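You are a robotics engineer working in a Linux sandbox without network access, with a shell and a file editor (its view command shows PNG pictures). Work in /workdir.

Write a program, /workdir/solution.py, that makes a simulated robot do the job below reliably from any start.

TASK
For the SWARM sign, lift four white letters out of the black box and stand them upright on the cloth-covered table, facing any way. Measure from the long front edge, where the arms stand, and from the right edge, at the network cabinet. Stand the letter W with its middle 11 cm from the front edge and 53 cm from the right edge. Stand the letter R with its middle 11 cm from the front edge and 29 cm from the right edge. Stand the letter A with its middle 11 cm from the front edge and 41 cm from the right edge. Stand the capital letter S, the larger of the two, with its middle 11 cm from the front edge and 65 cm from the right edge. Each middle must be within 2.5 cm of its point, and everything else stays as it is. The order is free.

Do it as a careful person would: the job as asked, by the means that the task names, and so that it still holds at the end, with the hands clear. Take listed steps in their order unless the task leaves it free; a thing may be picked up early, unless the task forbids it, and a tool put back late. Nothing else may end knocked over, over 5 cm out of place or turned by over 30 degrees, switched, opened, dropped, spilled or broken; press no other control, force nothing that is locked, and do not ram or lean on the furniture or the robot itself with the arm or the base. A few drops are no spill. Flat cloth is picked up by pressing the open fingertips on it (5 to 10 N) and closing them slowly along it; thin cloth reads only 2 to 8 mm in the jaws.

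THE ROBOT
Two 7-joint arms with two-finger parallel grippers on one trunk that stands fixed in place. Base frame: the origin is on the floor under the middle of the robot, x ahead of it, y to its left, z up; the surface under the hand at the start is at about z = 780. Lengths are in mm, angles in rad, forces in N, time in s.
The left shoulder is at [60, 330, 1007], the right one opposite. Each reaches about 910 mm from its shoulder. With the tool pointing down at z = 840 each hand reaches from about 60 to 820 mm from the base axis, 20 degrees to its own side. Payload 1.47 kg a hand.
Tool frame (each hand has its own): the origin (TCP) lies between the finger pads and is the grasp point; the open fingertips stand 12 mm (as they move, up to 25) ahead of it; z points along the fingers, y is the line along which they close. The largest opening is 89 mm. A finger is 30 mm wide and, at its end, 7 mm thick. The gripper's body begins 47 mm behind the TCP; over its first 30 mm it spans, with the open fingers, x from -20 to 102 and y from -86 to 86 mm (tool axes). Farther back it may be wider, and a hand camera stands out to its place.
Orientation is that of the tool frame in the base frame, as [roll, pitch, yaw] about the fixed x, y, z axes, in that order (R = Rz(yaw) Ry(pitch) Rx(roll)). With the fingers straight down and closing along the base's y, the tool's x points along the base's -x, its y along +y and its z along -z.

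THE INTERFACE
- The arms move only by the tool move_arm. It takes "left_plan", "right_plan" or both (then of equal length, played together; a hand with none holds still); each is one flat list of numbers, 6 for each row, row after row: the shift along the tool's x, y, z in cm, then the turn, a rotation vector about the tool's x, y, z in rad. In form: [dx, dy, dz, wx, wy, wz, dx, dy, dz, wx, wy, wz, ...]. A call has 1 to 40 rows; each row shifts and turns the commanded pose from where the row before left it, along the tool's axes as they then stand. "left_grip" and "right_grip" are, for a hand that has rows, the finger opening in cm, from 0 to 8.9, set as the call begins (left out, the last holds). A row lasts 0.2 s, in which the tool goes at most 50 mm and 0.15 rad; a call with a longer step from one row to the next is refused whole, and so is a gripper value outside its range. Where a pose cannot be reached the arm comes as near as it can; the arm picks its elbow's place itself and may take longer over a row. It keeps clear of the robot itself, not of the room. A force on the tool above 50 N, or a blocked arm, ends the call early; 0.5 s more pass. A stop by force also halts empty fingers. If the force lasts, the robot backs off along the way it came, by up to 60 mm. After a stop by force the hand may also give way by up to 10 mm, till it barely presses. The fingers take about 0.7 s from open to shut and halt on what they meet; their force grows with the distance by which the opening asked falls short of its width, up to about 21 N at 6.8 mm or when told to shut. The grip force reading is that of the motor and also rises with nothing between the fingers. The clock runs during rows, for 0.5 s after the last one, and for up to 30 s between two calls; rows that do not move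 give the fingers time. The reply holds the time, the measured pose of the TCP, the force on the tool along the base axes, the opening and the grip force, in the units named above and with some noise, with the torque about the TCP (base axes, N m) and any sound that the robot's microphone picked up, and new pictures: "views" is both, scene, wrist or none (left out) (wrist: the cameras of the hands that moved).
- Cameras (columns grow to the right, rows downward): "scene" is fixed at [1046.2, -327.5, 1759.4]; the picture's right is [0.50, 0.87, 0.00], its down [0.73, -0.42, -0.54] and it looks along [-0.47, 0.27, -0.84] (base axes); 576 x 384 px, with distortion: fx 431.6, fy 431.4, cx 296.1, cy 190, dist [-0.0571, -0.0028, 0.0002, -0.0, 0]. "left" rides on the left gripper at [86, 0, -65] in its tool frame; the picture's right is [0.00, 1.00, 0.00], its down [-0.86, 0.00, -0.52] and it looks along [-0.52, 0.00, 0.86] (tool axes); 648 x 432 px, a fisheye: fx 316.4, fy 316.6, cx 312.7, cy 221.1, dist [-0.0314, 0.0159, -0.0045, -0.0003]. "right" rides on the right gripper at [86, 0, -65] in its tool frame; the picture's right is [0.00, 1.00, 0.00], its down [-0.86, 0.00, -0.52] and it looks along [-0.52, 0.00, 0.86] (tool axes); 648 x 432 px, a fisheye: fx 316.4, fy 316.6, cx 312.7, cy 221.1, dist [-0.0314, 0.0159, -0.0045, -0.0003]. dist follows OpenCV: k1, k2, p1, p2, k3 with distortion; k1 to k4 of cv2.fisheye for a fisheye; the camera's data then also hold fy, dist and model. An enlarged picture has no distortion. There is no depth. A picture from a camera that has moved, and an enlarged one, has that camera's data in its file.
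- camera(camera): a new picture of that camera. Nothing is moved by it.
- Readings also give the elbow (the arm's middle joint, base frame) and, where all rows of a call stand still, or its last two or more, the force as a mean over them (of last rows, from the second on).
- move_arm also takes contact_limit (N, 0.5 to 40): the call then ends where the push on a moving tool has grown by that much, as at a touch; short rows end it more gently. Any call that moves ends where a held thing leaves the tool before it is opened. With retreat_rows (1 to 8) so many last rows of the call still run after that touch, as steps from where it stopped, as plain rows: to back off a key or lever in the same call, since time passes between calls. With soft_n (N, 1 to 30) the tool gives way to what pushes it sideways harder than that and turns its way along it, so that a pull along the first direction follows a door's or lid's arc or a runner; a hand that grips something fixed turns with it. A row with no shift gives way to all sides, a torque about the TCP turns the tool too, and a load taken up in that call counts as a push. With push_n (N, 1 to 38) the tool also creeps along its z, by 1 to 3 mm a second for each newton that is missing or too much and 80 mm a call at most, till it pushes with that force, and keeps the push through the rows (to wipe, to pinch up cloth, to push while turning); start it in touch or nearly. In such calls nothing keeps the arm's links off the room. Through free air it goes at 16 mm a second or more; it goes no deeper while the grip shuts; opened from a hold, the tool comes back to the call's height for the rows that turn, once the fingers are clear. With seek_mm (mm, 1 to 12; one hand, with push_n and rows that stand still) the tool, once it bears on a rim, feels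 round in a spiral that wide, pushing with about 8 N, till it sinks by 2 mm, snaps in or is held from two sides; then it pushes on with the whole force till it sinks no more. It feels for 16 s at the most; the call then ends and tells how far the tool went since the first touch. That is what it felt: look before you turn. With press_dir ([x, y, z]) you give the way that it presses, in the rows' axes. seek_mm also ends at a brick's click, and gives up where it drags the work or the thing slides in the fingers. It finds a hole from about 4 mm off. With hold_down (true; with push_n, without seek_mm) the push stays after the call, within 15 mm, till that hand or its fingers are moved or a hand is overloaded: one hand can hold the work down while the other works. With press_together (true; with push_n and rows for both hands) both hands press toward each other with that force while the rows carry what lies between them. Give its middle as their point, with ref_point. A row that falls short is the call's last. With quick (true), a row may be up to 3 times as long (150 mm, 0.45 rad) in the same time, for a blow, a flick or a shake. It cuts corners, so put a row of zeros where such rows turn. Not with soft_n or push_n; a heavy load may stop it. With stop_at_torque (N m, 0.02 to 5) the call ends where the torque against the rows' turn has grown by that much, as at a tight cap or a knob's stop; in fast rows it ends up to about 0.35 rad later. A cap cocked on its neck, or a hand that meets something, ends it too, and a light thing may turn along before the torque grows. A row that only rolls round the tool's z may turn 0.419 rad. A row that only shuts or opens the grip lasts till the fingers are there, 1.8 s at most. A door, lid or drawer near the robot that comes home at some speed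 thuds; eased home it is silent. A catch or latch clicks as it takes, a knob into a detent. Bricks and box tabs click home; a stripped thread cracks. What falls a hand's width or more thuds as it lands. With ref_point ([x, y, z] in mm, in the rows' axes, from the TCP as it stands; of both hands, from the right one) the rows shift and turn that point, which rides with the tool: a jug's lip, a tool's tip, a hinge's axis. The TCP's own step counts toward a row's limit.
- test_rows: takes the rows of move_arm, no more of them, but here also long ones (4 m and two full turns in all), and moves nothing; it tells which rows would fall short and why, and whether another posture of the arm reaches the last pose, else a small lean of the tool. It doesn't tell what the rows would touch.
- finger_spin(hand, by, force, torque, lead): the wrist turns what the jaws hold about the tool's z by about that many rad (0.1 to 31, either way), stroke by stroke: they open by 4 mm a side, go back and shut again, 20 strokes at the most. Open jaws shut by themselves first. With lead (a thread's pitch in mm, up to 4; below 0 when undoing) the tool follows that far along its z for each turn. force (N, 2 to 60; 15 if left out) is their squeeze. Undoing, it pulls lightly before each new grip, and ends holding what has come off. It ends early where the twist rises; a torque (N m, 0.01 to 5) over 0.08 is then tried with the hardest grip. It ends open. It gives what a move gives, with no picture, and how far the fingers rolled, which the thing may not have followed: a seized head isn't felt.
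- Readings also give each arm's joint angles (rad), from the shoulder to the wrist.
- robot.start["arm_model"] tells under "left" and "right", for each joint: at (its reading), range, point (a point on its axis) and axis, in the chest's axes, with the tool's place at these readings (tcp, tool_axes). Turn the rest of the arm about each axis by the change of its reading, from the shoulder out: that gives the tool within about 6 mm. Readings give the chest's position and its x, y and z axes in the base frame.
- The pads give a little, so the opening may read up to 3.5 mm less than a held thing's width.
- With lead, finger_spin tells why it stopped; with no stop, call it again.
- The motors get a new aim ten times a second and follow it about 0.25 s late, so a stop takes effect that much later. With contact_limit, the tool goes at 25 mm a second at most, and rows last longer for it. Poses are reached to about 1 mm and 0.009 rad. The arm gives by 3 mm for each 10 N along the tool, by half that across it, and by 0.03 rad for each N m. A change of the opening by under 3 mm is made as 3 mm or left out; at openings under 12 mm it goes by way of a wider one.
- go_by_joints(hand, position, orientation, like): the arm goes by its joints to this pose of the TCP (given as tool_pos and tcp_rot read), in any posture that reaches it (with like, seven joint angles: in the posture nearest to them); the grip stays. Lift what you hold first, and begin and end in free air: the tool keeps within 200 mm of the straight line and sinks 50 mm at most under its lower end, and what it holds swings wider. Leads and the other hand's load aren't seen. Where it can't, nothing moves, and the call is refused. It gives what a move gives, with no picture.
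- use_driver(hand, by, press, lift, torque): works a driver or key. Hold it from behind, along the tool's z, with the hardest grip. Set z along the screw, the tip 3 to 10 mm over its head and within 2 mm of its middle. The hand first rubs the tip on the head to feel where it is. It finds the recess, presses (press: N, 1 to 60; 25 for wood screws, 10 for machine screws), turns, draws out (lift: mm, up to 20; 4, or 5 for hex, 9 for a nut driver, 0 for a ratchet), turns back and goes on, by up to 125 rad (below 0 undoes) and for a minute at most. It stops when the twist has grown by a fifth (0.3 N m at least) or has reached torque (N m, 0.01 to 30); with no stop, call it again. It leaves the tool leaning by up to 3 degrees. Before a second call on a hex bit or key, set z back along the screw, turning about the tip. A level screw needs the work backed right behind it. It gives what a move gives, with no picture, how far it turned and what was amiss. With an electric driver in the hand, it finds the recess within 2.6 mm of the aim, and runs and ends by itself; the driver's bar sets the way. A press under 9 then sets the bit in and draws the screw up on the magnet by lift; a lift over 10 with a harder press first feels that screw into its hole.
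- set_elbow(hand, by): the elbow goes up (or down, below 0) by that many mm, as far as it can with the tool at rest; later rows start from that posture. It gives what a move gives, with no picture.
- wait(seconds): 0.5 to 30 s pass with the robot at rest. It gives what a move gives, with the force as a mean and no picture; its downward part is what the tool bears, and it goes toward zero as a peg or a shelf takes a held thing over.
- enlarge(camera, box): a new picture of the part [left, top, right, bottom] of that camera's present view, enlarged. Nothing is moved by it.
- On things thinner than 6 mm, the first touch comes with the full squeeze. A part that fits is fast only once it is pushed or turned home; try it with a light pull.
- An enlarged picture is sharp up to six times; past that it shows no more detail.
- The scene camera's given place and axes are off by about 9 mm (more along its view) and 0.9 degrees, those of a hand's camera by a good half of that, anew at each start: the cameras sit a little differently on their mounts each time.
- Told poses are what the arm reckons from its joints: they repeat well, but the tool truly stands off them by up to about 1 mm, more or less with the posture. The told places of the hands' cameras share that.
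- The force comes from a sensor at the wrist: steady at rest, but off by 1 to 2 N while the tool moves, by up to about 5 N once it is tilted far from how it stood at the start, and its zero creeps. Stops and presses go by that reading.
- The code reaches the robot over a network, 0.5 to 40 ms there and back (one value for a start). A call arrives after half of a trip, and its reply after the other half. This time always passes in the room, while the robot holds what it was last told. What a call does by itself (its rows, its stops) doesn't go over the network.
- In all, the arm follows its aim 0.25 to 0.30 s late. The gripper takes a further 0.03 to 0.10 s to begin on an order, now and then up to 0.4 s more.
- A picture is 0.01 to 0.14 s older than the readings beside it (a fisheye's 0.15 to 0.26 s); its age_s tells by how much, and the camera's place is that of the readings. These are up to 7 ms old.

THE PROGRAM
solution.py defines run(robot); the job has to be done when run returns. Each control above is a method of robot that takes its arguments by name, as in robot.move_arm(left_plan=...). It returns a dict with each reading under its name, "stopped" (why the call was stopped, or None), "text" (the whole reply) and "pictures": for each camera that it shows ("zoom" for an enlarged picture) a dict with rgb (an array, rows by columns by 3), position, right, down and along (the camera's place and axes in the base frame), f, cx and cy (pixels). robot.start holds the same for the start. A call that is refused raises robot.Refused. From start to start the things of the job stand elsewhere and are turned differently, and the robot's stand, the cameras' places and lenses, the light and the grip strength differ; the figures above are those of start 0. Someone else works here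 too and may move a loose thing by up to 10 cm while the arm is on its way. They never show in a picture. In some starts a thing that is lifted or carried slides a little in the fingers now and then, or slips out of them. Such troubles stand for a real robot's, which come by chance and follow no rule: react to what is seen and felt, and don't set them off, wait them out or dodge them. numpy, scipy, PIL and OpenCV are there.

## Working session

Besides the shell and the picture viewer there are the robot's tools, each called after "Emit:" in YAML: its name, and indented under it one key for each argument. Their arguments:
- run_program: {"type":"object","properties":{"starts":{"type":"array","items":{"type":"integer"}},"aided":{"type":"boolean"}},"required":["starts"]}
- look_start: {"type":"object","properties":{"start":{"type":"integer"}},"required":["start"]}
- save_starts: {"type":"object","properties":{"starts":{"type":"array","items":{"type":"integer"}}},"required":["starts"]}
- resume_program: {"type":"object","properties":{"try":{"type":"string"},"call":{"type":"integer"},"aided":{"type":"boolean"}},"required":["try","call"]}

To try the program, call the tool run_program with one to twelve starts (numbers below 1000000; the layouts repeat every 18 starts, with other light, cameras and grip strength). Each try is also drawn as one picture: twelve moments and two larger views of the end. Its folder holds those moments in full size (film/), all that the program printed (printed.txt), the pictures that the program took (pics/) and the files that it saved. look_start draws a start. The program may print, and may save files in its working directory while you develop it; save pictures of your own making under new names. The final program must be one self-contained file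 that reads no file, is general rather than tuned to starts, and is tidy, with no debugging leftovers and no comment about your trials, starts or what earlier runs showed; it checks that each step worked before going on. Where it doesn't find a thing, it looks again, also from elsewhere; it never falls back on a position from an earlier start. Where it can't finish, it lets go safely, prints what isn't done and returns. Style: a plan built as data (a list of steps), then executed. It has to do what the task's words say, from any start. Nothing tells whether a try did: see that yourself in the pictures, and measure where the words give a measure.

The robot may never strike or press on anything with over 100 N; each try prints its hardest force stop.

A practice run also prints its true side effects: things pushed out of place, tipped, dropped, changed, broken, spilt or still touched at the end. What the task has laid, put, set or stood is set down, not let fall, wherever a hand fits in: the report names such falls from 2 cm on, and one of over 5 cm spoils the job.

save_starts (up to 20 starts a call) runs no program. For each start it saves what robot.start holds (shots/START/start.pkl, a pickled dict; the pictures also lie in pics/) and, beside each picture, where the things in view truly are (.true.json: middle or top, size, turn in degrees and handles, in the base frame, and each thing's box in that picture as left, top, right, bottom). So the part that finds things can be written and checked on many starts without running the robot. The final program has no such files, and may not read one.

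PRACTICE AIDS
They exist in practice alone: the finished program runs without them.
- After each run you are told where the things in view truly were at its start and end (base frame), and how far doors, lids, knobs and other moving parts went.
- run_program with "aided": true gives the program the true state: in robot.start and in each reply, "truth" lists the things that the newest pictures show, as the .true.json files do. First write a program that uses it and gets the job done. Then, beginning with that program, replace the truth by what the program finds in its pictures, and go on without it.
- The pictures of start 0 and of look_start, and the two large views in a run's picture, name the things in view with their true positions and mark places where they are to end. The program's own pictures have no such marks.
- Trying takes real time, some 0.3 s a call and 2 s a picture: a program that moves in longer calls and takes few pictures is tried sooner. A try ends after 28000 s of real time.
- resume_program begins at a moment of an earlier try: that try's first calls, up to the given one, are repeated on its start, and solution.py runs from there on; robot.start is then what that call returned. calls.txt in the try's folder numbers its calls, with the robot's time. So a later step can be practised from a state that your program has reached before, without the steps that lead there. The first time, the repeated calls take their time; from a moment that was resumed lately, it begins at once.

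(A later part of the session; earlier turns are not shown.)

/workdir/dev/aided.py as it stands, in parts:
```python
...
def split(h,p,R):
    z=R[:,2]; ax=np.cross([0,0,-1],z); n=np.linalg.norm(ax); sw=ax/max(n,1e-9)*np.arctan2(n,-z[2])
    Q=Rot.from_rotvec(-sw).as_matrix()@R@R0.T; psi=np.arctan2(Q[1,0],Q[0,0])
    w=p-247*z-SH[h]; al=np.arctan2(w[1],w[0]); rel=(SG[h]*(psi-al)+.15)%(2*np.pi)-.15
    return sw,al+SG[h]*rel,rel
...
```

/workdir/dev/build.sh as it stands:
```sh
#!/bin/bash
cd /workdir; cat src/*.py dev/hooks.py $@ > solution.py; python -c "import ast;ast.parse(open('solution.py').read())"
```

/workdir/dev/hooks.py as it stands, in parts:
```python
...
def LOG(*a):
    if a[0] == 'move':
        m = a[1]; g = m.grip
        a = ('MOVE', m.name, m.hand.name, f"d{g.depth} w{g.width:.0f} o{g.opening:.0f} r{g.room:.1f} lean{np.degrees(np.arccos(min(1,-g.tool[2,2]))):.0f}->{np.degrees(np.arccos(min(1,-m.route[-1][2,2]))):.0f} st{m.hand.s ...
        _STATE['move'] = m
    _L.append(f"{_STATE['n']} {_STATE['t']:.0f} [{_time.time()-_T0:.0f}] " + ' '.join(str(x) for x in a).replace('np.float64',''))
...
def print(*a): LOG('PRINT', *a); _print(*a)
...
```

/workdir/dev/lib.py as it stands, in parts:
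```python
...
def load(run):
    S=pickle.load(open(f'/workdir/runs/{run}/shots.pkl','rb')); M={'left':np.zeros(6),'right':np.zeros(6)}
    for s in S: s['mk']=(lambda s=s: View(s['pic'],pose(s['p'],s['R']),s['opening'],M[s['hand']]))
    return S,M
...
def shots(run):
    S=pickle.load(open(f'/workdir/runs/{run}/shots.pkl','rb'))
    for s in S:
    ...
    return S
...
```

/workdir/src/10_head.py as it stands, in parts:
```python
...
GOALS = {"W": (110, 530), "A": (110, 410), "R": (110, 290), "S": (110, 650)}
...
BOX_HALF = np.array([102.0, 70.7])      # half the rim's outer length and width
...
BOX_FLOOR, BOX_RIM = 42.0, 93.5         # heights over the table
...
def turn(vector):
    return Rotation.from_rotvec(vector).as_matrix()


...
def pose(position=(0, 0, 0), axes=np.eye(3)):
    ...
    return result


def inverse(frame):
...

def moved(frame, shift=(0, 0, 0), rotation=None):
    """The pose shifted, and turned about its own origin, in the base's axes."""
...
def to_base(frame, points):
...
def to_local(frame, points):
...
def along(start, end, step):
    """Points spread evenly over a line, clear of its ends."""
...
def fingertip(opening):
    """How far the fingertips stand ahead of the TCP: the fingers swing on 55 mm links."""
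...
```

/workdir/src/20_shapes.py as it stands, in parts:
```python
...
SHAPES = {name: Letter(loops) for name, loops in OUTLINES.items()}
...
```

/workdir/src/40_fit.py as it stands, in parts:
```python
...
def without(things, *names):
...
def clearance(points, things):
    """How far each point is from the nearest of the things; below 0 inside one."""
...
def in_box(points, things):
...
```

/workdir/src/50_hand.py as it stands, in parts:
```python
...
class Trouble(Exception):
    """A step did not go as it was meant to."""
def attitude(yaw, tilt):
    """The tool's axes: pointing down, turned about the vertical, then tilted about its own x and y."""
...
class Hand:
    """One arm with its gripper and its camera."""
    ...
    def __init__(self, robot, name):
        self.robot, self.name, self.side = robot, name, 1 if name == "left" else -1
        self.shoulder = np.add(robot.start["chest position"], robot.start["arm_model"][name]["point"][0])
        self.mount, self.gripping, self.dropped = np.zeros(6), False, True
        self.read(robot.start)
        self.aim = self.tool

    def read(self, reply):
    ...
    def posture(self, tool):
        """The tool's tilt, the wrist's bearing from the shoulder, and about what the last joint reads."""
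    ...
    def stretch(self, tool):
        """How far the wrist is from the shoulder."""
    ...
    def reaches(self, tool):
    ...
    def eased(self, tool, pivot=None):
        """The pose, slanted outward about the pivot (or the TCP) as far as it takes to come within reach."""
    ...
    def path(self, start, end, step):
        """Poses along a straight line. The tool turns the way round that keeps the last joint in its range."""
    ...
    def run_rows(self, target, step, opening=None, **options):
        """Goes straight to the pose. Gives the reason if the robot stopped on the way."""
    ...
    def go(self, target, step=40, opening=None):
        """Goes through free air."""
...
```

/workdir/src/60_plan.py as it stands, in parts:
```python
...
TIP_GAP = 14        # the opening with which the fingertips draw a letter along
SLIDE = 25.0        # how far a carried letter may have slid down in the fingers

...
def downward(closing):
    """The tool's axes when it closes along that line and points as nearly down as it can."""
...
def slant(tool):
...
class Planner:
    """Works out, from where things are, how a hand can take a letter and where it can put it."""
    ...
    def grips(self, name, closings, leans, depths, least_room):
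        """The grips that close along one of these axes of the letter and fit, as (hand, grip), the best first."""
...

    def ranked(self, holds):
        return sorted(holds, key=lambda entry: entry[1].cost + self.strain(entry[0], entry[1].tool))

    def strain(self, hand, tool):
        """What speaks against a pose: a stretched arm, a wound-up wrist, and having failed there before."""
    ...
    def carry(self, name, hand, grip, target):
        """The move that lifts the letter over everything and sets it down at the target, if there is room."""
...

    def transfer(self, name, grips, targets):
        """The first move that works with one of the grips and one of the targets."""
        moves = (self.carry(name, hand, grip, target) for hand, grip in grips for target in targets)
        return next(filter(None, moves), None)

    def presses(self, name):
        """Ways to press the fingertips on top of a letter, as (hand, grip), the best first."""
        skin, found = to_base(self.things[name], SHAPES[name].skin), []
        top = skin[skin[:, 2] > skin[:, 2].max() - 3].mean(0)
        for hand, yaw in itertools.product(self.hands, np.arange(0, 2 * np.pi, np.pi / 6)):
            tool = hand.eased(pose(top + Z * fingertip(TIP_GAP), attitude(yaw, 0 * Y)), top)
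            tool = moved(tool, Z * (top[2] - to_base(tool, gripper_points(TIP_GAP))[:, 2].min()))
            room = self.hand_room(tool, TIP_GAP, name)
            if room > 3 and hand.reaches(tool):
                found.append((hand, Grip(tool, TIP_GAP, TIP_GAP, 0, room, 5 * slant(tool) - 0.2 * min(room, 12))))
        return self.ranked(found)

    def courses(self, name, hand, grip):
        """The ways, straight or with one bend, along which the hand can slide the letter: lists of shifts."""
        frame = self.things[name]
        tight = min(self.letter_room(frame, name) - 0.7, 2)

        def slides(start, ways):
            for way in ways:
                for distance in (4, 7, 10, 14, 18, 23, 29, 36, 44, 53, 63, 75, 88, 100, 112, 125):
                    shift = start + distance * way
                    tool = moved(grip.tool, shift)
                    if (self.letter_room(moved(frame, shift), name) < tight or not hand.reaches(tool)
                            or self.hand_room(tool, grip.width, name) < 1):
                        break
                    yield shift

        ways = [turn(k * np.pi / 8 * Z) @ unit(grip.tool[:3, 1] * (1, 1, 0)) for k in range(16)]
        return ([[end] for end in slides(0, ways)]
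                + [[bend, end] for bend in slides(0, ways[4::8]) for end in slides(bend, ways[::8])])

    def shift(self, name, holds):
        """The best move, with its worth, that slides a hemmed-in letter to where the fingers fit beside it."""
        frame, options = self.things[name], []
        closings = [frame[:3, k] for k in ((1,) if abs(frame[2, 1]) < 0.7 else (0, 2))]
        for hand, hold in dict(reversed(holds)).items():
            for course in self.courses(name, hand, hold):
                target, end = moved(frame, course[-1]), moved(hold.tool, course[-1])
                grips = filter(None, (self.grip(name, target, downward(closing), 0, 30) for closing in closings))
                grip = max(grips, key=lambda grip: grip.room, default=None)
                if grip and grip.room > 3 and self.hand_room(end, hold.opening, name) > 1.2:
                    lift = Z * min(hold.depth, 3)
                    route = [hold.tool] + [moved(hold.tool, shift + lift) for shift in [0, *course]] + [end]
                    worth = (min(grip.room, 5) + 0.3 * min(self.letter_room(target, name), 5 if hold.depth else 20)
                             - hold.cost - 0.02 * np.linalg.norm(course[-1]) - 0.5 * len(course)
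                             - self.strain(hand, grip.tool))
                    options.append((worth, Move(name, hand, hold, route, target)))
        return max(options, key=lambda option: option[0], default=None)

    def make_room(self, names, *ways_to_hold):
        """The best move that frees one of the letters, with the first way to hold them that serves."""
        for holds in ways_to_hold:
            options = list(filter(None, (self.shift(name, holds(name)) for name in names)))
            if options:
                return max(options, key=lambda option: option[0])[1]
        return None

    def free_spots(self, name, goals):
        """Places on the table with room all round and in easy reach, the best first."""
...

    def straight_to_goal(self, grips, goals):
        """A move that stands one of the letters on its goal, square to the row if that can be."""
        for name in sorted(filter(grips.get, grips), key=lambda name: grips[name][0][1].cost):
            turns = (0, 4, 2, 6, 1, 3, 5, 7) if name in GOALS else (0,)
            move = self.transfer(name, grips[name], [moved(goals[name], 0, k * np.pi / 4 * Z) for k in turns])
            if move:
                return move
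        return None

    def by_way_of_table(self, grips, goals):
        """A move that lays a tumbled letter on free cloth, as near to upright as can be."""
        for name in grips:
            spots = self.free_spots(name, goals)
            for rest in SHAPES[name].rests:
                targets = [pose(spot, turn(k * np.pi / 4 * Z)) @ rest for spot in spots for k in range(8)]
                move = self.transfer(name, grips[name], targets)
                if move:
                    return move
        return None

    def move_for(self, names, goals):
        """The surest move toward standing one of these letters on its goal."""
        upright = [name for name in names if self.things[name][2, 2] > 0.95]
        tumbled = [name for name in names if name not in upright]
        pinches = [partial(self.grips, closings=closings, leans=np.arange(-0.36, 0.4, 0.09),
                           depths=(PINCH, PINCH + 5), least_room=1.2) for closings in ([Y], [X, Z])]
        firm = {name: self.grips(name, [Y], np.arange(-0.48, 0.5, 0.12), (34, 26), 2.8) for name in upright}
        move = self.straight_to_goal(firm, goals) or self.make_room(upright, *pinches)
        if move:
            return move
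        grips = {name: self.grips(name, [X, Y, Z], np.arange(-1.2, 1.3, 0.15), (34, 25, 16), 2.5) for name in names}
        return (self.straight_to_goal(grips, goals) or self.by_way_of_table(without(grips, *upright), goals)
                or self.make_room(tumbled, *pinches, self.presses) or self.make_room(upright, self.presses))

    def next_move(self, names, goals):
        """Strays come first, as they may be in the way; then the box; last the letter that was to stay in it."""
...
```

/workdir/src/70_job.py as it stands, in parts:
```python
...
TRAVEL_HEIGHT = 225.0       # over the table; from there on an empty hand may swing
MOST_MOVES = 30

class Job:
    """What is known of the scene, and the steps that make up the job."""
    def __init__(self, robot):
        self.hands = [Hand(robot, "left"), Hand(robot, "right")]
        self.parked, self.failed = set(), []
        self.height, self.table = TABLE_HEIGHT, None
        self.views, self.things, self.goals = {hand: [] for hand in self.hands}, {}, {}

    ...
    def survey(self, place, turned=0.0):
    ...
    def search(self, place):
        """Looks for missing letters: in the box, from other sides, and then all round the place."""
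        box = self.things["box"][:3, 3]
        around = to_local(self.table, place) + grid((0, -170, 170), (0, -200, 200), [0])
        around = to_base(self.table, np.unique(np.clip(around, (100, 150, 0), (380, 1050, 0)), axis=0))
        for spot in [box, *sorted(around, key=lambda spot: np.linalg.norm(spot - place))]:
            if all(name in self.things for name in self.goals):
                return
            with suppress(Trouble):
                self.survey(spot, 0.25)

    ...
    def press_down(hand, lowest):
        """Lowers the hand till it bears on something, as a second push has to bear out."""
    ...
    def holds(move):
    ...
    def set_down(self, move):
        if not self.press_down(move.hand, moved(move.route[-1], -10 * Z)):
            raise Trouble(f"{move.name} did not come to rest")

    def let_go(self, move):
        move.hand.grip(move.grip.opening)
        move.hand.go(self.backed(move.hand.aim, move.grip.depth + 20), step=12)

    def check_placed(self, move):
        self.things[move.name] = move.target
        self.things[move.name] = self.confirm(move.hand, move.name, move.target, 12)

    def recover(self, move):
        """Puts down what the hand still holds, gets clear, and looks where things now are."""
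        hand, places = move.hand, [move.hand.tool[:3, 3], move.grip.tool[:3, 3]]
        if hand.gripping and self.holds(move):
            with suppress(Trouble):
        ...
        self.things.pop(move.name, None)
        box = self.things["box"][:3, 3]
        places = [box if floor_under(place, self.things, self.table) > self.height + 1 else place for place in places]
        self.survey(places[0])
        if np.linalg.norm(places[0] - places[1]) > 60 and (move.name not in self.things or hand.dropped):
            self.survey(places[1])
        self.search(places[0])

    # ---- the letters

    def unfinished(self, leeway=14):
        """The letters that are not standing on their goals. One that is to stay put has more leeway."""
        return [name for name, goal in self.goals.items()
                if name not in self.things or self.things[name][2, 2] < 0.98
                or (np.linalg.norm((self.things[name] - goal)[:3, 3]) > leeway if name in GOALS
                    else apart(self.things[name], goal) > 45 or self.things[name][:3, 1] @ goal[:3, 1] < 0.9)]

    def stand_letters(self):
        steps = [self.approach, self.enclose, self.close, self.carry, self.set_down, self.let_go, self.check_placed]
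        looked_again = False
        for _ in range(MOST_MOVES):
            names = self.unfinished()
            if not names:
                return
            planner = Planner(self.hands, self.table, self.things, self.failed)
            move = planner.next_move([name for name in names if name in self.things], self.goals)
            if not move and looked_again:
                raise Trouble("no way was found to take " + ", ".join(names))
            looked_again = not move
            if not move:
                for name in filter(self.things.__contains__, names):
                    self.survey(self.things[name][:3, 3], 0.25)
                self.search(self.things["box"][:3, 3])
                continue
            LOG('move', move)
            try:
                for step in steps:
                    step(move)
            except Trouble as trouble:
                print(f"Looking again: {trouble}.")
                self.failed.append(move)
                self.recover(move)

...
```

```bash
cd /workdir; python - <<'EOF'
p='src/60_plan.py'; s=open(p).read()
old=s[s.index("    def transfer(self"):s.index("    def presses(")]
new='''    def transfer(self, name, grips, targets):
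        """The move with the best grip that works, and with a target square to the row and with little turning."""
        for hand, grip in grips:
            def effort(target):
                end = target @ inverse(self.things[name]) @ grip.tool
                return abs(hand.posture(end)[2] - hand.posture(grip.tool)[2]) + 2 * abs(target[:3, 0] @ self.table[:3, 0])

            for target in sorted(targets, key=effort):
                move = self.carry(name, hand, grip, target)
                if move:
                    return move
        return None

'''
s=s.replace(old,new)
old=s[s.index("    def straight_to_goal("):s.index("    def move_for(")]
new='''    def straight_to_goal(self, grips, goals):
        """A move that stands one of the letters on its goal."""
        for name in sorted(filter(grips.get, grips), key=lambda name: grips[name][0][1].cost):
            targets = [moved(goals[name], 0, yaw * Z) for yaw in (YAWS if name in GOALS else [0])]
            move = self.transfer(name, grips[name], targets)
            if move:
                return move
        return None

    def raising(self, name, grips, goals):
        """A move that lays a tumbled letter on free cloth, nearer to upright than it is."""
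        spots = self.free_spots(name, goals)
        moves = (self.transfer(name, grips, [pose(spot, turn(yaw * Z)) @ rest for spot in spots for yaw in YAWS])
                 for rest in SHAPES[name].rests if rest[2, 2] > self.things[name][2, 2] + 0.25)
        return next(filter(None, moves), None)

    def by_way_of_table(self, name, grips, goals):
        """A move that raises a tumbled letter, or else lays it on free cloth so that it can be raised there."""
        move = self.raising(name, grips, goals)
        if move:
            return move
        for rest, yaw in itertools.product(SHAPES[name].rests, YAWS):
            move = self.transfer(name, grips, [pose(spot, turn(yaw * Z)) @ rest for spot in self.free_spots(name, goals)])
            if move:
                then = Planner(self.hands, self.table, {**self.things, name: move.target}, self.failed)
                if rest[2, 2] > 0.95 or then.raising(name, then.any_grips(name), goals):
                    return move
        return None

'''
s=s.replace(old,new)
s=s.replace('''        grips = {name: self.grips(name, [X, Y, Z], np.arange(-1.2, 1.3, 0.15), (34, 25, 16), 2.5) for name in names}
        return (self.straight_to_goal(grips, goals) or self.by_way_of_table(without(grips, *upright), goals)
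''','''        grips = {name: self.any_grips(name) for name in names}
        detours = (self.by_way_of_table(name, grips[name], goals) for name in tumbled if grips[name])
        return (self.straight_to_goal(grips, goals) or next(filter(None, detours), None)
''')
s=s.replace('''    def ranked(self, holds):''','''    def any_grips(self, name):
        return self.grips(name, [X, Y, Z], np.arange(-1.2, 1.3, 0.15), (34, 25, 16), 2.5)

    def ranked(self, holds):''')
s=s.replace('''SLIDE = 25.0 ''','''YAWS = np.arange(8) * np.pi / 4
SLIDE = 25.0 ''')
open(p,'w').write(s)
EOF
cd dev; cat > t11.py <<'EOF'
# offline: letter lying somewhere in the box (with s and maybe others), or given by a run's last stock
from lib import *
class Fake: pass
def desc(m,T):
    g=m.grip
    return f"{m.name}{m.hand.name[0]} ax{np.abs(g.tool[:3,1]@T[m.name][:3,:3]).argmax()} d{g.depth} w{g.width:.0f} r{g.room:.0f} l{np.degrees(slant(g.tool)):.0f}>{np.degrees(slant(m.route[-1])):.0f} {m.target[:2,3].round()} up{m.target[2,:3].round(1)}"
def play(T,todo,table,hands,goals,tag):
    out=[]
    for it in range(8):
        t0=time.time(); m=Planner(hands,table,T,[]).next_move(todo,goals)
        if not m: out.append(f'STUCK {time.time()-t0:.0f}s'); break
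        out.append(desc(m,T)+f' {time.time()-t0:.0f}s'); T[m.name]=m.target
        if np.linalg.norm(m.target[:3,3]-goals[m.name][:3,3])<1: todo.remove(m.name)
        if not todo: break
    print(tag,' | '.join(out),flush=True)
def setup(run,k,n=None):
    rb=Fake(); rb.start=pickle.load(open(f'../shots/{k%18}/start.pkl','rb'))
    rec=[s for s in shots(run) if 'stock' in s and (n is None or s['n']<=n)][-1]
    table=rec['table']; hands=[Hand(rb,n) for n in('left','right')]
    goals={n:table@pose((*g,30),turn(-Z*np.pi/2)) for n,g in GOALS.items()}
    return dict(rec['after']),table,hands,goals
if __name__=='__main__':
  if ':' in sys.argv[1]:
    run,n,names=sys.argv[1].split(':'); T,table,hands,goals=setup(run,int(run.split('start')[1]),int(n)); play(T,list(names),table,hands,goals,run)
  else:
   for seed in map(int,sys.argv[1:]):
    rng=np.random.default_rng(seed); k=[0,1,2,4,6,7,8,10,11,12][seed%10]
    T0,table,hands,goals=setup(f'010_start{k}',k); n='WARS'[seed%4]
    T={**goals,'box':T0['box'],'s':T0['s']}
    while 1:
        rest=SHAPES[n].rests[rng.integers(1,len(SHAPES[n].rests))] if seed%3==0 else pose(Z*20,turn(X*rng.choice([-1,1])*np.pi/2))
        f=T['box']@pose((*rng.uniform(-1,1,2)*BOX_HALF,BOX_FLOOR),turn(Z*rng.uniform(0,6.3)))@rest
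        c=clearance(to_base(moved(f,Z*5),SHAPES[n].skin),without(T,n)).min()
        if 0<c<2 and in_box(f[:3,3],T): break
    T[n]=f; play(T,[n],table,hands,goals,f'{seed} k{k} {to_local(T["box"],f[:3,3])[:2].round()} up{f[2,:3].round(1)}')
EOF
timeout 200 python t11.py 010_start7:130:WRS & timeout 570 python t11.py 1 2 3 4 5 6 7 8; wait
```

```text
010_start7 Wr ax1 d6.5 w40 r4 l0>0 [606. -52.] up[-0.  0.  1.] 8s | Wr ax1 d34 w40 r6 l0>0 [472.  63.] up[0. 0. 1.] 3s | Sl ax1 d6.5 w40 r2 l0>0 [610.  63.] up[-0. -0.  1.] 5s | Sl ax1 d34 w40 r4 l0>0 [472. 183.] up[0. 0. 1.] 2s | Rl ax1 d6.5 w40 r3 l0>0 [571.  63.] up[-0. -0.  1.] 3s | Rl ax1 d34 w40 r6 l0>0 [ 472. -177.] up[0. 0. 1.] 1s
1 k1 [46. 22.] up[0. 1. 0.] Ar ax2 d0 w14 r13 l0>0 [ 688. -131.] up[0. 1. 0.] 11s | Ar ax2 d34 w60 r4 l9>9 [ 491. -389.] up[0. 1. 0.] 8s | Ar ax0 d34 w45 r6 l34>56 [ 471. -109.] up[0. 0. 1.] 4s
2 k2 [ 68. -16.] up[ 0. -1.  0.] Rr ax2 d25 w59 r3 l0>0 [ 484. -267.] up[ 0. -1.  0.] 12s | Rr ax0 d34 w54 r4 l26>64 [ 424. -227.] up[0. 0. 1.] 5s
3 k4 [ 65. -10.] up[0. 1. 0.] Sr ax0 d16 w49 r6 l26>64 [472. 133.] up[0. 0. 1.] 5s
4 k6 [ 60. -27.] up[0. 1. 0.] STUCK 6s
5 k7 [63.  2.] up[0. 1. 0.] Ar ax0 d34 w55 r5 l0>0 [ 572. -257.] up[0. 1. 0.] 10s | Ar ax0 d34 w55 r7 l26>64 [472. -57.] up[0. 0. 1.] 4s
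6 k8 [-24. -37.] up[-1.   0.  -0.1] Rr ax2 d34 w59 r7 l9>9 [ 453. -178.] up[-1.   0.  -0.1] 11s | Rr ax1 d34 w40 r7 l26>68 [ 473. -178.] up[0. 0. 1.] 5s
7 k10 [-4. 13.] up[0. 1. 0.] Sl ax2 d34 w60 r4 l9>9 [484. 432.] up[0. 1. 0.] 11s | Sl ax0 d34 w49 r6 l26>64 [424. 232.] up[0. 0. 1.] 5s
8 k11 [-12.  19.] up[ 0. -1.  0.] Wl ax0 d34 w69 r6 l0>0 [492. 342.] up[ 0. -1.  0.] 11s | Wl ax0 d34 w75 r6 l26>64 [472.  62.] up[0. 0. 1.] 5s
```

```bash
cd /workdir/dev; timeout 200 python t11.py 010_start7:139:WRS & cat > t12.py <<'EOF'
from t11 import *
import matplotlib; matplotlib.use('Agg')
EOF
python -c "import matplotlib" ; cat > t12.py <<'EOF'
from t11 import *
def top(T,table,extra=[]):
    c=T['box'][:2,3]; im=np.full((800,800,3),255,np.uint8)
    px=lambda p:(400-2.5*(np.asarray(p)[...,:2]-c)[...,::-1]).astype(np.int32)
    for n,f in T.items():
        for q in px(to_base(f,SHAPES[n].edges.points)): cv2.circle(im,tuple(map(int,q)),1,(0,0,0))
    for e in extra:
        for q in px(e): cv2.circle(im,tuple(map(int,q)),1,(0,0,255))
    return im
seed=int(sys.argv[1])
rng=np.random.default_rng(seed); k=[0,1,2,4,6,7,8,10,11,12][seed%10]
T0,table,hands,goals=setup(f'010_start{k}',k); n='WARS'[seed%4]
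T={**goals,'box':T0['box'],'s':T0['s']}
while 1:
    rest=SHAPES[n].rests[rng.integers(1,len(SHAPES[n].rests))] if seed%3==0 else pose(Z*20,turn(X*rng.choice([-1,1])*np.pi/2))
    f=T['box']@pose((*rng.uniform(-1,1,2)*BOX_HALF,BOX_FLOOR),turn(Z*rng.uniform(0,6.3)))@rest
    c=clearance(to_base(moved(f,Z*5),SHAPES[n].skin),without(T,n)).min()
    if 0<c<2 and in_box(f[:3,3],T): break
T[n]=f; P=Planner(hands,table,T,[])
print(T['box'][:3,3],len(P.any_grips(n))); H=P.presses(n); print(len(H)); ex=[]
for hand,hold in dict(reversed(H)).items():
    C=P.courses(n,hand,hold); print(hand.name,len(C),np.degrees(slant(hold.tool)),hand.stretch(hold.tool),hold.room)
    ex.append(np.array([f[:3,3]+c[-1] for c in C]).reshape(-1,3))
    print(max([(g.room,tuple(c[-1])) for c in C for kk in (0,2) for g in [P.grip(n,moved(f,c[-1]),downward(f[:3,kk]),0,30)] if g],default=None))
cv2.imwrite('/tmp/a.png',top(T,table,ex))
EOF
rm -f /tmp/a.png; python t12.py 4; wait
```

```text
[689.33 129.47 780.  ] 0
20
right 11 32.085636527326116 632.5375003242348 13.930992585373463
(np.float64(2.2645643363728425), (np.float64(-28.84207035767995), np.float64(-3.0224125268797253), np.float64(0.0)))
left 12 0.0 607.4146747959229 17.581517129317323
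(np.float64(2.2645643363728425), (np.float64(-29.0), np.float64(6.439293542825908e-15), np.float64(0.0)))
010_start7 Wr ax0 d0 w14 r12 l0>0 [447.  27.] up[ 0. -1.  0.] 28s | Wr ax0 d34 w75 r6 l26>64 [472.  63.] up[0. 0. 1.] 7s | Sl ax1 d6.5 w40 r2 l0>0 [610.  63.] up[-0.  0.  1.] 7s | Sl ax1 d34 w40 r4 l0>0 [472. 183.] up[0. 0. 1.] 2s | Rl ax1 d6.5 w40 r3 l0>0 [574.  56.] up[-0. -0.  1.] 7s | Rl ax1 d34 w40 r7 l0>0 [ 472. -177.] up[0. 0. 1.] 1sTraceback (most recent call last):
  File "<string>", line 1, in <module>
    import matplotlib
ModuleNotFoundError: No module named 'matplotlib'
```

View /tmp/a.png

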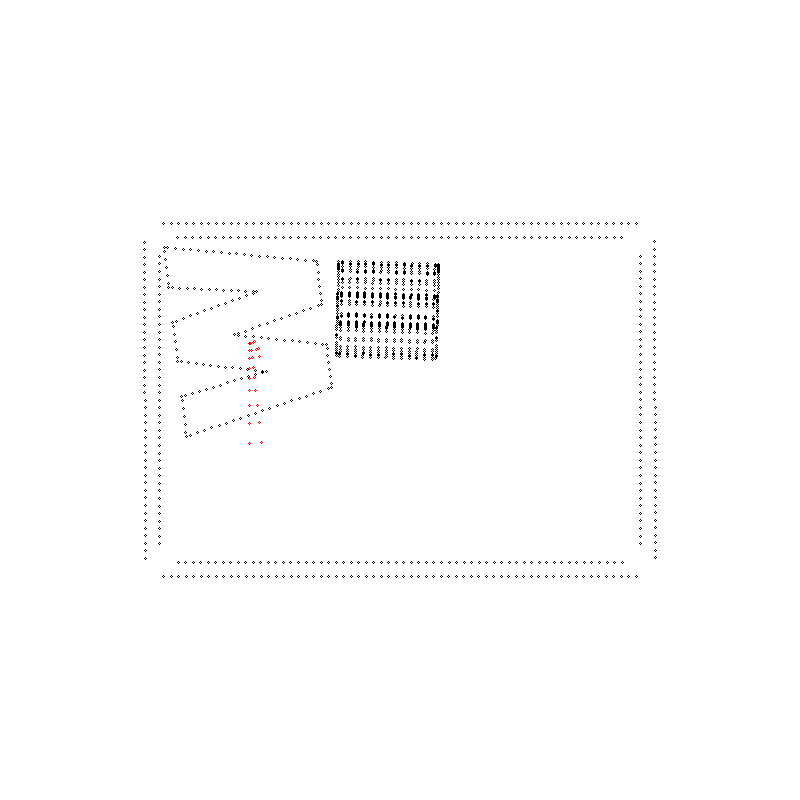

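```bash
cd /workdir; python - <<'EOF'
p='src/60_plan.py'; s=open(p).read()
s=s.replace('''        for hand, yaw in itertools.product(self.hands, np.arange(0, 2 * np.pi, np.pi / 6)):
            tool = hand.eased(pose(top + Z * fingertip(TIP_GAP), attitude(yaw, 0 * Y)), top)
''','''        for hand, yaw in itertools.product(self.hands, YAWS[::2]):
            axes = self.things["box"][:3, :3] @ attitude(yaw, 0 * Y)
            tool = hand.eased(pose(top + Z * fingertip(TIP_GAP), axes), top)
''')
s=s.replace('''    def courses(self, name, hand, grip):
        """The ways, straight or with one bend, along which the hand can slide the letter: lists of shifts."""''','''    def courses(self, name, hand, grip, bent):
        """The ways, straight or with one bend, along which the hand can slide the letter: lists of shifts."""''')
s=s.replace('''        return ([[end] for end in slides(0, ways)]
                + [[bend, end] for bend in slides(0, ways[4::8]) for end in slides(bend, ways[::8])])
''','''        if not bent:
            return [[end] for end in slides(0, ways)]
        return [[bend, end] for first, second in itertools.permutations((ways[::8], ways[4::8]))
                for bend in slides(0, first) for end in slides(bend, second)]
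''')
s=s.replace("def shift(self, name, holds):","def shift(self, name, holds, bent):")
s=s.replace("for course in self.courses(name, hand, hold):","for course in self.courses(name, hand, hold, bent):")
s=s.replace('''                             - hold.cost - 0.02 * np.linalg.norm(course[-1]) - 0.5 * len(course)
                             - self.strain(hand, grip.tool))''','''                             - hold.cost - 0.02 * np.linalg.norm(course[-1]) - self.strain(hand, grip.tool))''')
s=s.replace('''        for holds in ways_to_hold:
            options = list(filter(None, (self.shift(name, holds(name)) for name in names)))
''','''        for holds, bent in itertools.product(ways_to_hold, (False, True)):
            options = list(filter(None, (self.shift(name, holds(name), bent) for name in names)))
''')
open(p,'w').write(s)
EOF
cd dev; (timeout 570 python t8.py 0 1 2 3 4 6 7 10 13 16 > /tmp/o1 2>&1 &); timeout 570 python t11.py 4 9 10 11 12 13 14 15 16 17 18 19 20 21 22 24 | cut -c1-330; cat /tmp/o1
```

```text
4 k6 [ 60. -27.] up[0. 1. 0.] Wl ax0 d0 w14 r18 l0>0 [672. 161.] up[0. 1. 0.] 8s | Wl ax2 d34 w60 r6 l26>65 [452. 513.] up[1.  0.  0.2] 11s | Wl ax1 d34 w40 r7 l26>52 [472. 113.] up[0. 0. 1.] 4s
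9 k12 [-41.  34.] up[-0.  0. -1.] Al ax1 d34 w40 r7 l9>61 [524. 301.] up[ 0.9  0.  -0.3] 7s | Al ax2 d34 w60 r4 l32>64 [484. 301.] up[ 0. -1.  0.] 9s | Ar ax0 d34 w47 r6 l52>38 [424. -59.] up[0. 0. 1.] 4s
10 k0 [-33.  11.] up[0. 1. 0.] Rr ax0 d34 w54 r3 l26>64 [ 474. -225.] up[0. 0. 1.] 5s
11 k1 [  4. -34.] up[0. 1. 0.] Sr ax0 d25 w53 r3 l26>64 [471. 131.] up[0. 0. 1.] 6s
12 k2 [ 20. -11.] up[ 0. -1.  0.] Wl ax2 d16 w60 r5 l26>65 [404.  13.] up[-1.   0.   0.2] 11s | Wr ax1 d34 w40 r7 l9>69 [424.  13.] up[0. 0. 1.] 5s
13 k4 [-47.   4.] up[0. 1. 0.] Ar ax2 d25 w60 r3 l0>0 [ 453. -107.] up[0. 1. 0.] 11s | Ar ax0 d25 w39 r6 l43>47 [ 473. -107.] up[0. 0. 1.] 5s
14 k6 [32. 26.] up[ 0. -1.  0.] Rl ax2 d34 w59 r6 l0>0 [532. 393.] up[ 0. -1.  0.] 10s | Rl ax0 d34 w54 r7 l26>64 [ 472. -127.] up[0. 0. 1.] 5s
15 k7 [ 61. -34.] up[ 0. -1.  0.] Sr ax2 d0 w14 r14 l0>0 [582. -50.] up[ 0. -1.  0.] 12s | Sr ax0 d25 w53 r3 l26>64 [472. 183.] up[0. 0. 1.] 7s
16 k8 [42. -1.] up[ 0. -1.  0.] Wr ax2 d16 w60 r4 l26>65 [ 613. -338.] up[1.  0.  0.2] 11s | Wr ax1 d34 w40 r7 l34>44 [473.  62.] up[0. 0. 1.] 5s
17 k10 [44. -1.] up[ 0. -1.  0.] Al ax0 d25 w51 r3 l26>64 [424.  -8.] up[0. 0. 1.] 4s
18 k11 [ 7. 36.] up[-0.  0. -1.] Rl ax1 d34 w40 r7 l17>69 [532. 382.] up[-1.   0.  -0.1] 6s | Rl ax1 d34 w40 r7 l26>68 [ 472. -178.] up[0. 0. 1.] 6s
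19 k12 [53. -6.] up[0. 1. 0.] Sl ax0 d25 w53 r3 l26>64 [424. 181.] up[0. 0. 1.] 6s
20 k0 [ 56. -17.] up[0. 1. 0.] Wl ax2 d0 w14 r15 l0>0 [691. 134.] up[0. 1. 0.] 9s | Wl ax0 d25 w69 r4 l26>64 [473.  15.] up[0. 0. 1.] 6s
21 k1 [-65. -11.] up[ 0. -1.  0.] Al ax0 d34 w47 r4 l0>0 [531. 251.] up[ 0. -1.  0.] 10s | Al ax0 d34 w55 r7 l26>64 [ 471. -109.] up[0. 0. 1.] 4s
22 k2 [44. 31.] up[ 0. -1.  0.] Rr ax2 d0 w14 r11 l0>0 [ 638. -177.] up[ 0. -1.  0.] 10s | Rr ax2 d34 w59 r5 l0>0 [ 484. -267.] up[ 0. -1.  0.] 14s | Rr ax0 d34 w54 r4 l26>64 [ 424. -227.] up[0. 0. 1.] 6s
24 k6 [39. 14.] up[-1.   0.   0.2] Wl ax1 d34 w40 r7 l26>52 [472. 113.] up[0. 0. 1.] 4s
0 [690.  71.] Wl d34 o54 r7.0 l7 st627 y0 4s | Al d11.5 o46 r2.0 l0 st591 [  0. -14.] 7s | Al d34 o54 r5.6 l7 st562 y0 3s | Sl d6.5 o44 r2.0 l0 st611 [10. -1.] 5s | Sl d34 o49 r3.9 l0 st615 y0 2s | Rl d6.5 o54 r3.0 l0 st560 [ 27. -11.] 3s | Rl d34 o54 r7.0 l0 st582 y0 1s
1 [690. -85.] Wr d34 o54 r7.0 l0 st596 y0 4s | Ar d11.5 o46 r2.0 l0 st592 [  0. -14.] 7s | Ar d34 o54 r5.6 l7 st551 y180 3s | Sr d6.5 o44 r1.8 l10 st626 [10. -1.] 5s | Sr d34 o49 r3.4 l14 st625 y0 2s | Rr d6.5 o54 r3.0 l0 st608 [ 27. -11.] 3s | Rr d34 o54 r7.0 l0 st621 y0 1s
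2 [ 640. -120.] Wr d34 o54 r7.0 l0 st540 y0 4s | Ar d11.5 o46 r2.0 l0 st534 [  0. -14.] 8s | Ar d34 o54 r5.6 l0 st524 y180 3s | Sr d6.5 o44 r2.0 l0 st593 [10. -1.] 5s | Sr d34 o49 r3.9 l0 st596 y0 2s | Rr d6.5 o54 r3.0 l0 st549 [ 27. -11.] 3s | Rr d34 o54 r7.0 l0 st562 y0 1s
3 [690. 144.] Wl d34 o54 r7.0 l0 st613 y0 4s | Al d11.5 o46 r2.0 l0 st567 [  0. -14.] 7s | Al d34 o54 r5.6 l0 st566 y0 3s | Sl d6.5 o44 r2.0 l0 st594 [10. -1.] 4s | Sl d34 o49 r3.9 l0 st598 y0 2s | Rl d6.5 o54 r3.0 l0 st543 [ 27. -11.] 3s | Rl d34 o54 r7.0 l0 st564 y0 1s
4 [ 690. -175.] Wr d34 o54 r7.0 l0 st576 y0 4s | Ar d11.5 o46 r2.0 l0 st563 [  0. -14.] 7s | Ar d34 o54 r5.6 l0 st555 y180 3s | Sr d6.5 o44 r2.0 l0 st618 [10. -1.] 5s | Sr d34 o49 r3.9 l0 st621 y0 2s | Rr d6.5 o54 r3.0 l0 st571 [ 27. -11.] 3s | Rr d34 o54 r7.0 l0 st587 y0 1s
6 [690. 129.] Wl d34 o54 r7.0 l0 st619 y0 4s | Al d11.5 o46 r2.0 l0 st571 [  0. -14.] 7s | Al d34 o54 r5.6 l0 st571 y0 3s | Sl d6.5 o44 r2.0 l0 st597 [10. -1.] 5s | Sl d34 o49 r3.9 l0 st601 y0 2s | Rl d6.5 o54 r3.0 l0 st546 [ 27. -11.] 2s | Rl d34 o54 r7.0 l0 st567 y0 1s
7 [589.   0.] Wr d34 o54 r7.0 l0 st535 y90 4s | Al d11.5 o46 r2.0 l0 st536 [  0. -14.] 8s | Al d34 o54 r5.6 l0 st538 y-90 3s | Sl d6.5 o44 r2.0 l0 st545 [10. -1.] 5s | Sl d34 o49 r3.9 l0 st548 y0 3s | Rl d6.5 o54 r3.0 l0 st497 [ 27. -11.] 3s | Rl d34 o54 r7.0 l0 st518 y0 1s
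10 [640. 232.] Wl d34 o54 r7.0 l0 st540 y0 4s | Al d11.5 o46 r2.0 l0 st501 [  0. -14.] 7s | Al d34 o54 r5.6 l0 st498 y0 3s | Sl d6.5 o44 r2.0 l0 st536 [10. -1.] 4s | Sl d34 o49 r3.9 l0 st539 y0 2s | Rl d6.5 o54 r3.0 l0 st484 [ 27. -11.] 3s | Rl d34 o54 r7.0 l0 st504 y0 1s
```

```bash
cd /workdir; python - <<'EOF'
p='src/50_hand.py'; s=open(p).read()
s=s.replace("self.mount, self.gripping, self.dropped = np.zeros(6), False, True","self.mount, self.gripping = np.zeros(6), False")
open(p,'w').write(s)
p='src/70_job.py'; s=open(p).read()
s=s.replace("self.parked, self.failed = set(), []","self.parked, self.failed, self.dropped = set(), [], set()")
s=s.replace('''            raise Trouble(f"{move.name} did not come to rest")
''','''            raise Trouble(f"{move.name} did not come to rest")
        if not self.holds(move):
            raise Trouble(f"{move.name} slipped out")
        self.dropped.discard(move.name)

    def draw(self, move):
        """Presses the fingertips on the letter and draws it along."""
        hand = move.hand
        if not self.press_down(hand, moved(move.route[0], -12 * Z)):
            raise Trouble(f"the top of {move.name} was not felt")
        for tool in move.route[2:-1]:
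            if hand.run_rows(moved(tool, Z * (hand.aim - tool)[2, 3]), 4, push_n=5):
                raise Trouble(f"{move.name} could not be drawn along")
''')
s=s.replace('''            hand.grip(move.grip.opening)
        with suppress(Trouble):
            if hand.tool[2, 3] < self.height + 170:''','''            hand.grip(move.grip.opening)
        elif hand.gripping:
            self.dropped.add(move.name)
        with suppress(Trouble):
            if hand.tool[2, 3] < self.height + 170:''')
old=s[s.index('        box = self.things["box"][:3, 3]\n        places = [box'):s.index("    # ---- the letters")]
new='''        now, before = (self.things["box"][:3, 3] if in_box(place, self.things) else place for place in places)
        self.survey(now)
        if np.linalg.norm(now - before) > 60:
            self.survey(before)
        self.search(now)

'''
s=s.replace(old,new)
s=s.replace('''        """The letters that are not standing on their goals. One that is to stay put has more leeway."""
        return [name for name, goal in self.goals.items()
                if name not in self.things or self.things[name][2, 2] < 0.98''','''        """The letters that have not been stood on their goals. One that is to stay put has more leeway."""
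        return [name for name, goal in self.goals.items()
                if name not in self.things or name in self.dropped or self.things[name][2, 2] < 0.98''')
s=s.replace('''        steps = [self.approach, self.enclose, self.close, self.carry, self.set_down, self.let_go, self.check_placed]
''','''        lifting = [self.approach, self.enclose, self.close, self.carry, self.set_down, self.let_go, self.check_placed]
        drawing = [self.approach, self.draw, self.let_go, self.check_placed]
''')
s=s.replace("for step in steps:\n                    step(move)","for step in lifting if move.grip.depth else drawing:\n                    step(move)")
s=s.replace("MOST_MOVES = 30","MOST_MOVES = 40")
open(p,'w').write(s)
EOF
cat > dev/force.py <<'EOF'

# forced drops
_carry = Job.carry
def _carry2(s, move):
    if 'rng' not in _STATE:
        _STATE['rng'] = np.random.default_rng(int(s.hands[0].robot.start['pictures']['scene']['rgb'].sum())); _STATE['k'] = _STATE['rng'].integers(0, 4)
    rng = _STATE['rng']
    if move.route[1][2, 3] < move.route[0][2, 3] + 10 or not in_box(move.route[0][:3, 3], s.things): return _carry(s, move)
    _STATE['k'] -= 1
    if _STATE['k'] != -1: return _carry(s, move)
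    hand, r = move.hand, move.route
    hand.go(r[1], step=25)
    P = hand.path(r[1], r[2], 5); d = np.array([(np.abs(to_local(s.things['box'], p[:3, 3])[:2]) - BOX_HALF).max() for p in P])
    want = rng.uniform(-45, 22); p = P[np.abs(d - want).argmin()]
    a = rng.uniform(0, 6.3); q = moved(p, 5 * Z, rng.uniform(0, .45) * np.array([np.cos(a), np.sin(a), 0]))
    hand.go(q if hand.reaches(q) else p, step=25)
    LOG('PRINT forced', move.name, round(want), hand.tool[:3, 3])
    hand.grip(75); hand.grip(0)
    raise Trouble('forced')
Job.carry = _carry2
EOF
dev/build.sh; grep -n "carry\|creep\|MOVE" runs/010_start7/log.txt | sed -n 1,12p | cut -c1-150; sed -n 118,124p runs/010_start7/calls.txt | cut -c1-200
```

```text
37:33 64 [234] MOVE W right d34 w40 o54 r7.0 lean0->0 st535 [593.2 -57.2 871.9] -> [472.  63. 810.] up [0. 0. 1.]
58:49 102 [328] MOVE A right d11.5 w40 o44 r2.0 lean0->0 st544 [559.4   8.7 894.4] -> [559.6  -5.3 852. ] up [-0.  0.  1.]
79:67 148 [392] MOVE A left d34 w40 o54 r6.3 lean0->0 st538 [560.1  -6.3 871.9] -> [472. -57. 810.] up [0. 0. 1.]
102:87 191 [455] MOVE W right d6.5 w40 o54 r3.5 lean0->0 st567 [622.6 -57.7 899.4] -> [569.3 -53.  852. ] up [-0.  0.  1.]
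125:107 230 [496] MOVE W right d34 w40 o54 r5.7 lean0->0 st517 [570.4 -52.9 871.9] -> [472.  63. 810.] up [0. 0. 1.]
164:139 298 [582] MOVE S left d6.5 w40 o44 r2.0 lean0->0 st545 [600.3  63.6 899.4] -> [610.3  63.1 852. ] up [-0.  0.  1.]
184:156 327 [631] MOVE S left d34 w40 o49 r3.8 lean0->0 st547 [610.3  64.3 871.9] -> [472. 183. 810.] up [0. 0. 1.]
206:175 358 [686] MOVE R left d6.5 w40 o54 r3.0 lean0->0 st496 [547.4  70.1 899.4] -> [574.4  55.9 852. ] up [-0. -0.  1.]
227:193 388 [717] MOVE R left d34 w40 o54 r7.0 lean0->0 st517 [574.   58.7 871.9] -> [ 472. -177.  810.] up [0. 0. 1.]
118 251.1 s move_arm
119 252.5 s move_arm
120 258.4 s move_arm
121 259.4 s move_arm
122 261.5 s go_by_joints
123 263.3 s go_by_joints
124 265.3 s move_arm
```

```bash
cd /workdir; dev/build.sh dev/force.py
```

```text
(no output)
```

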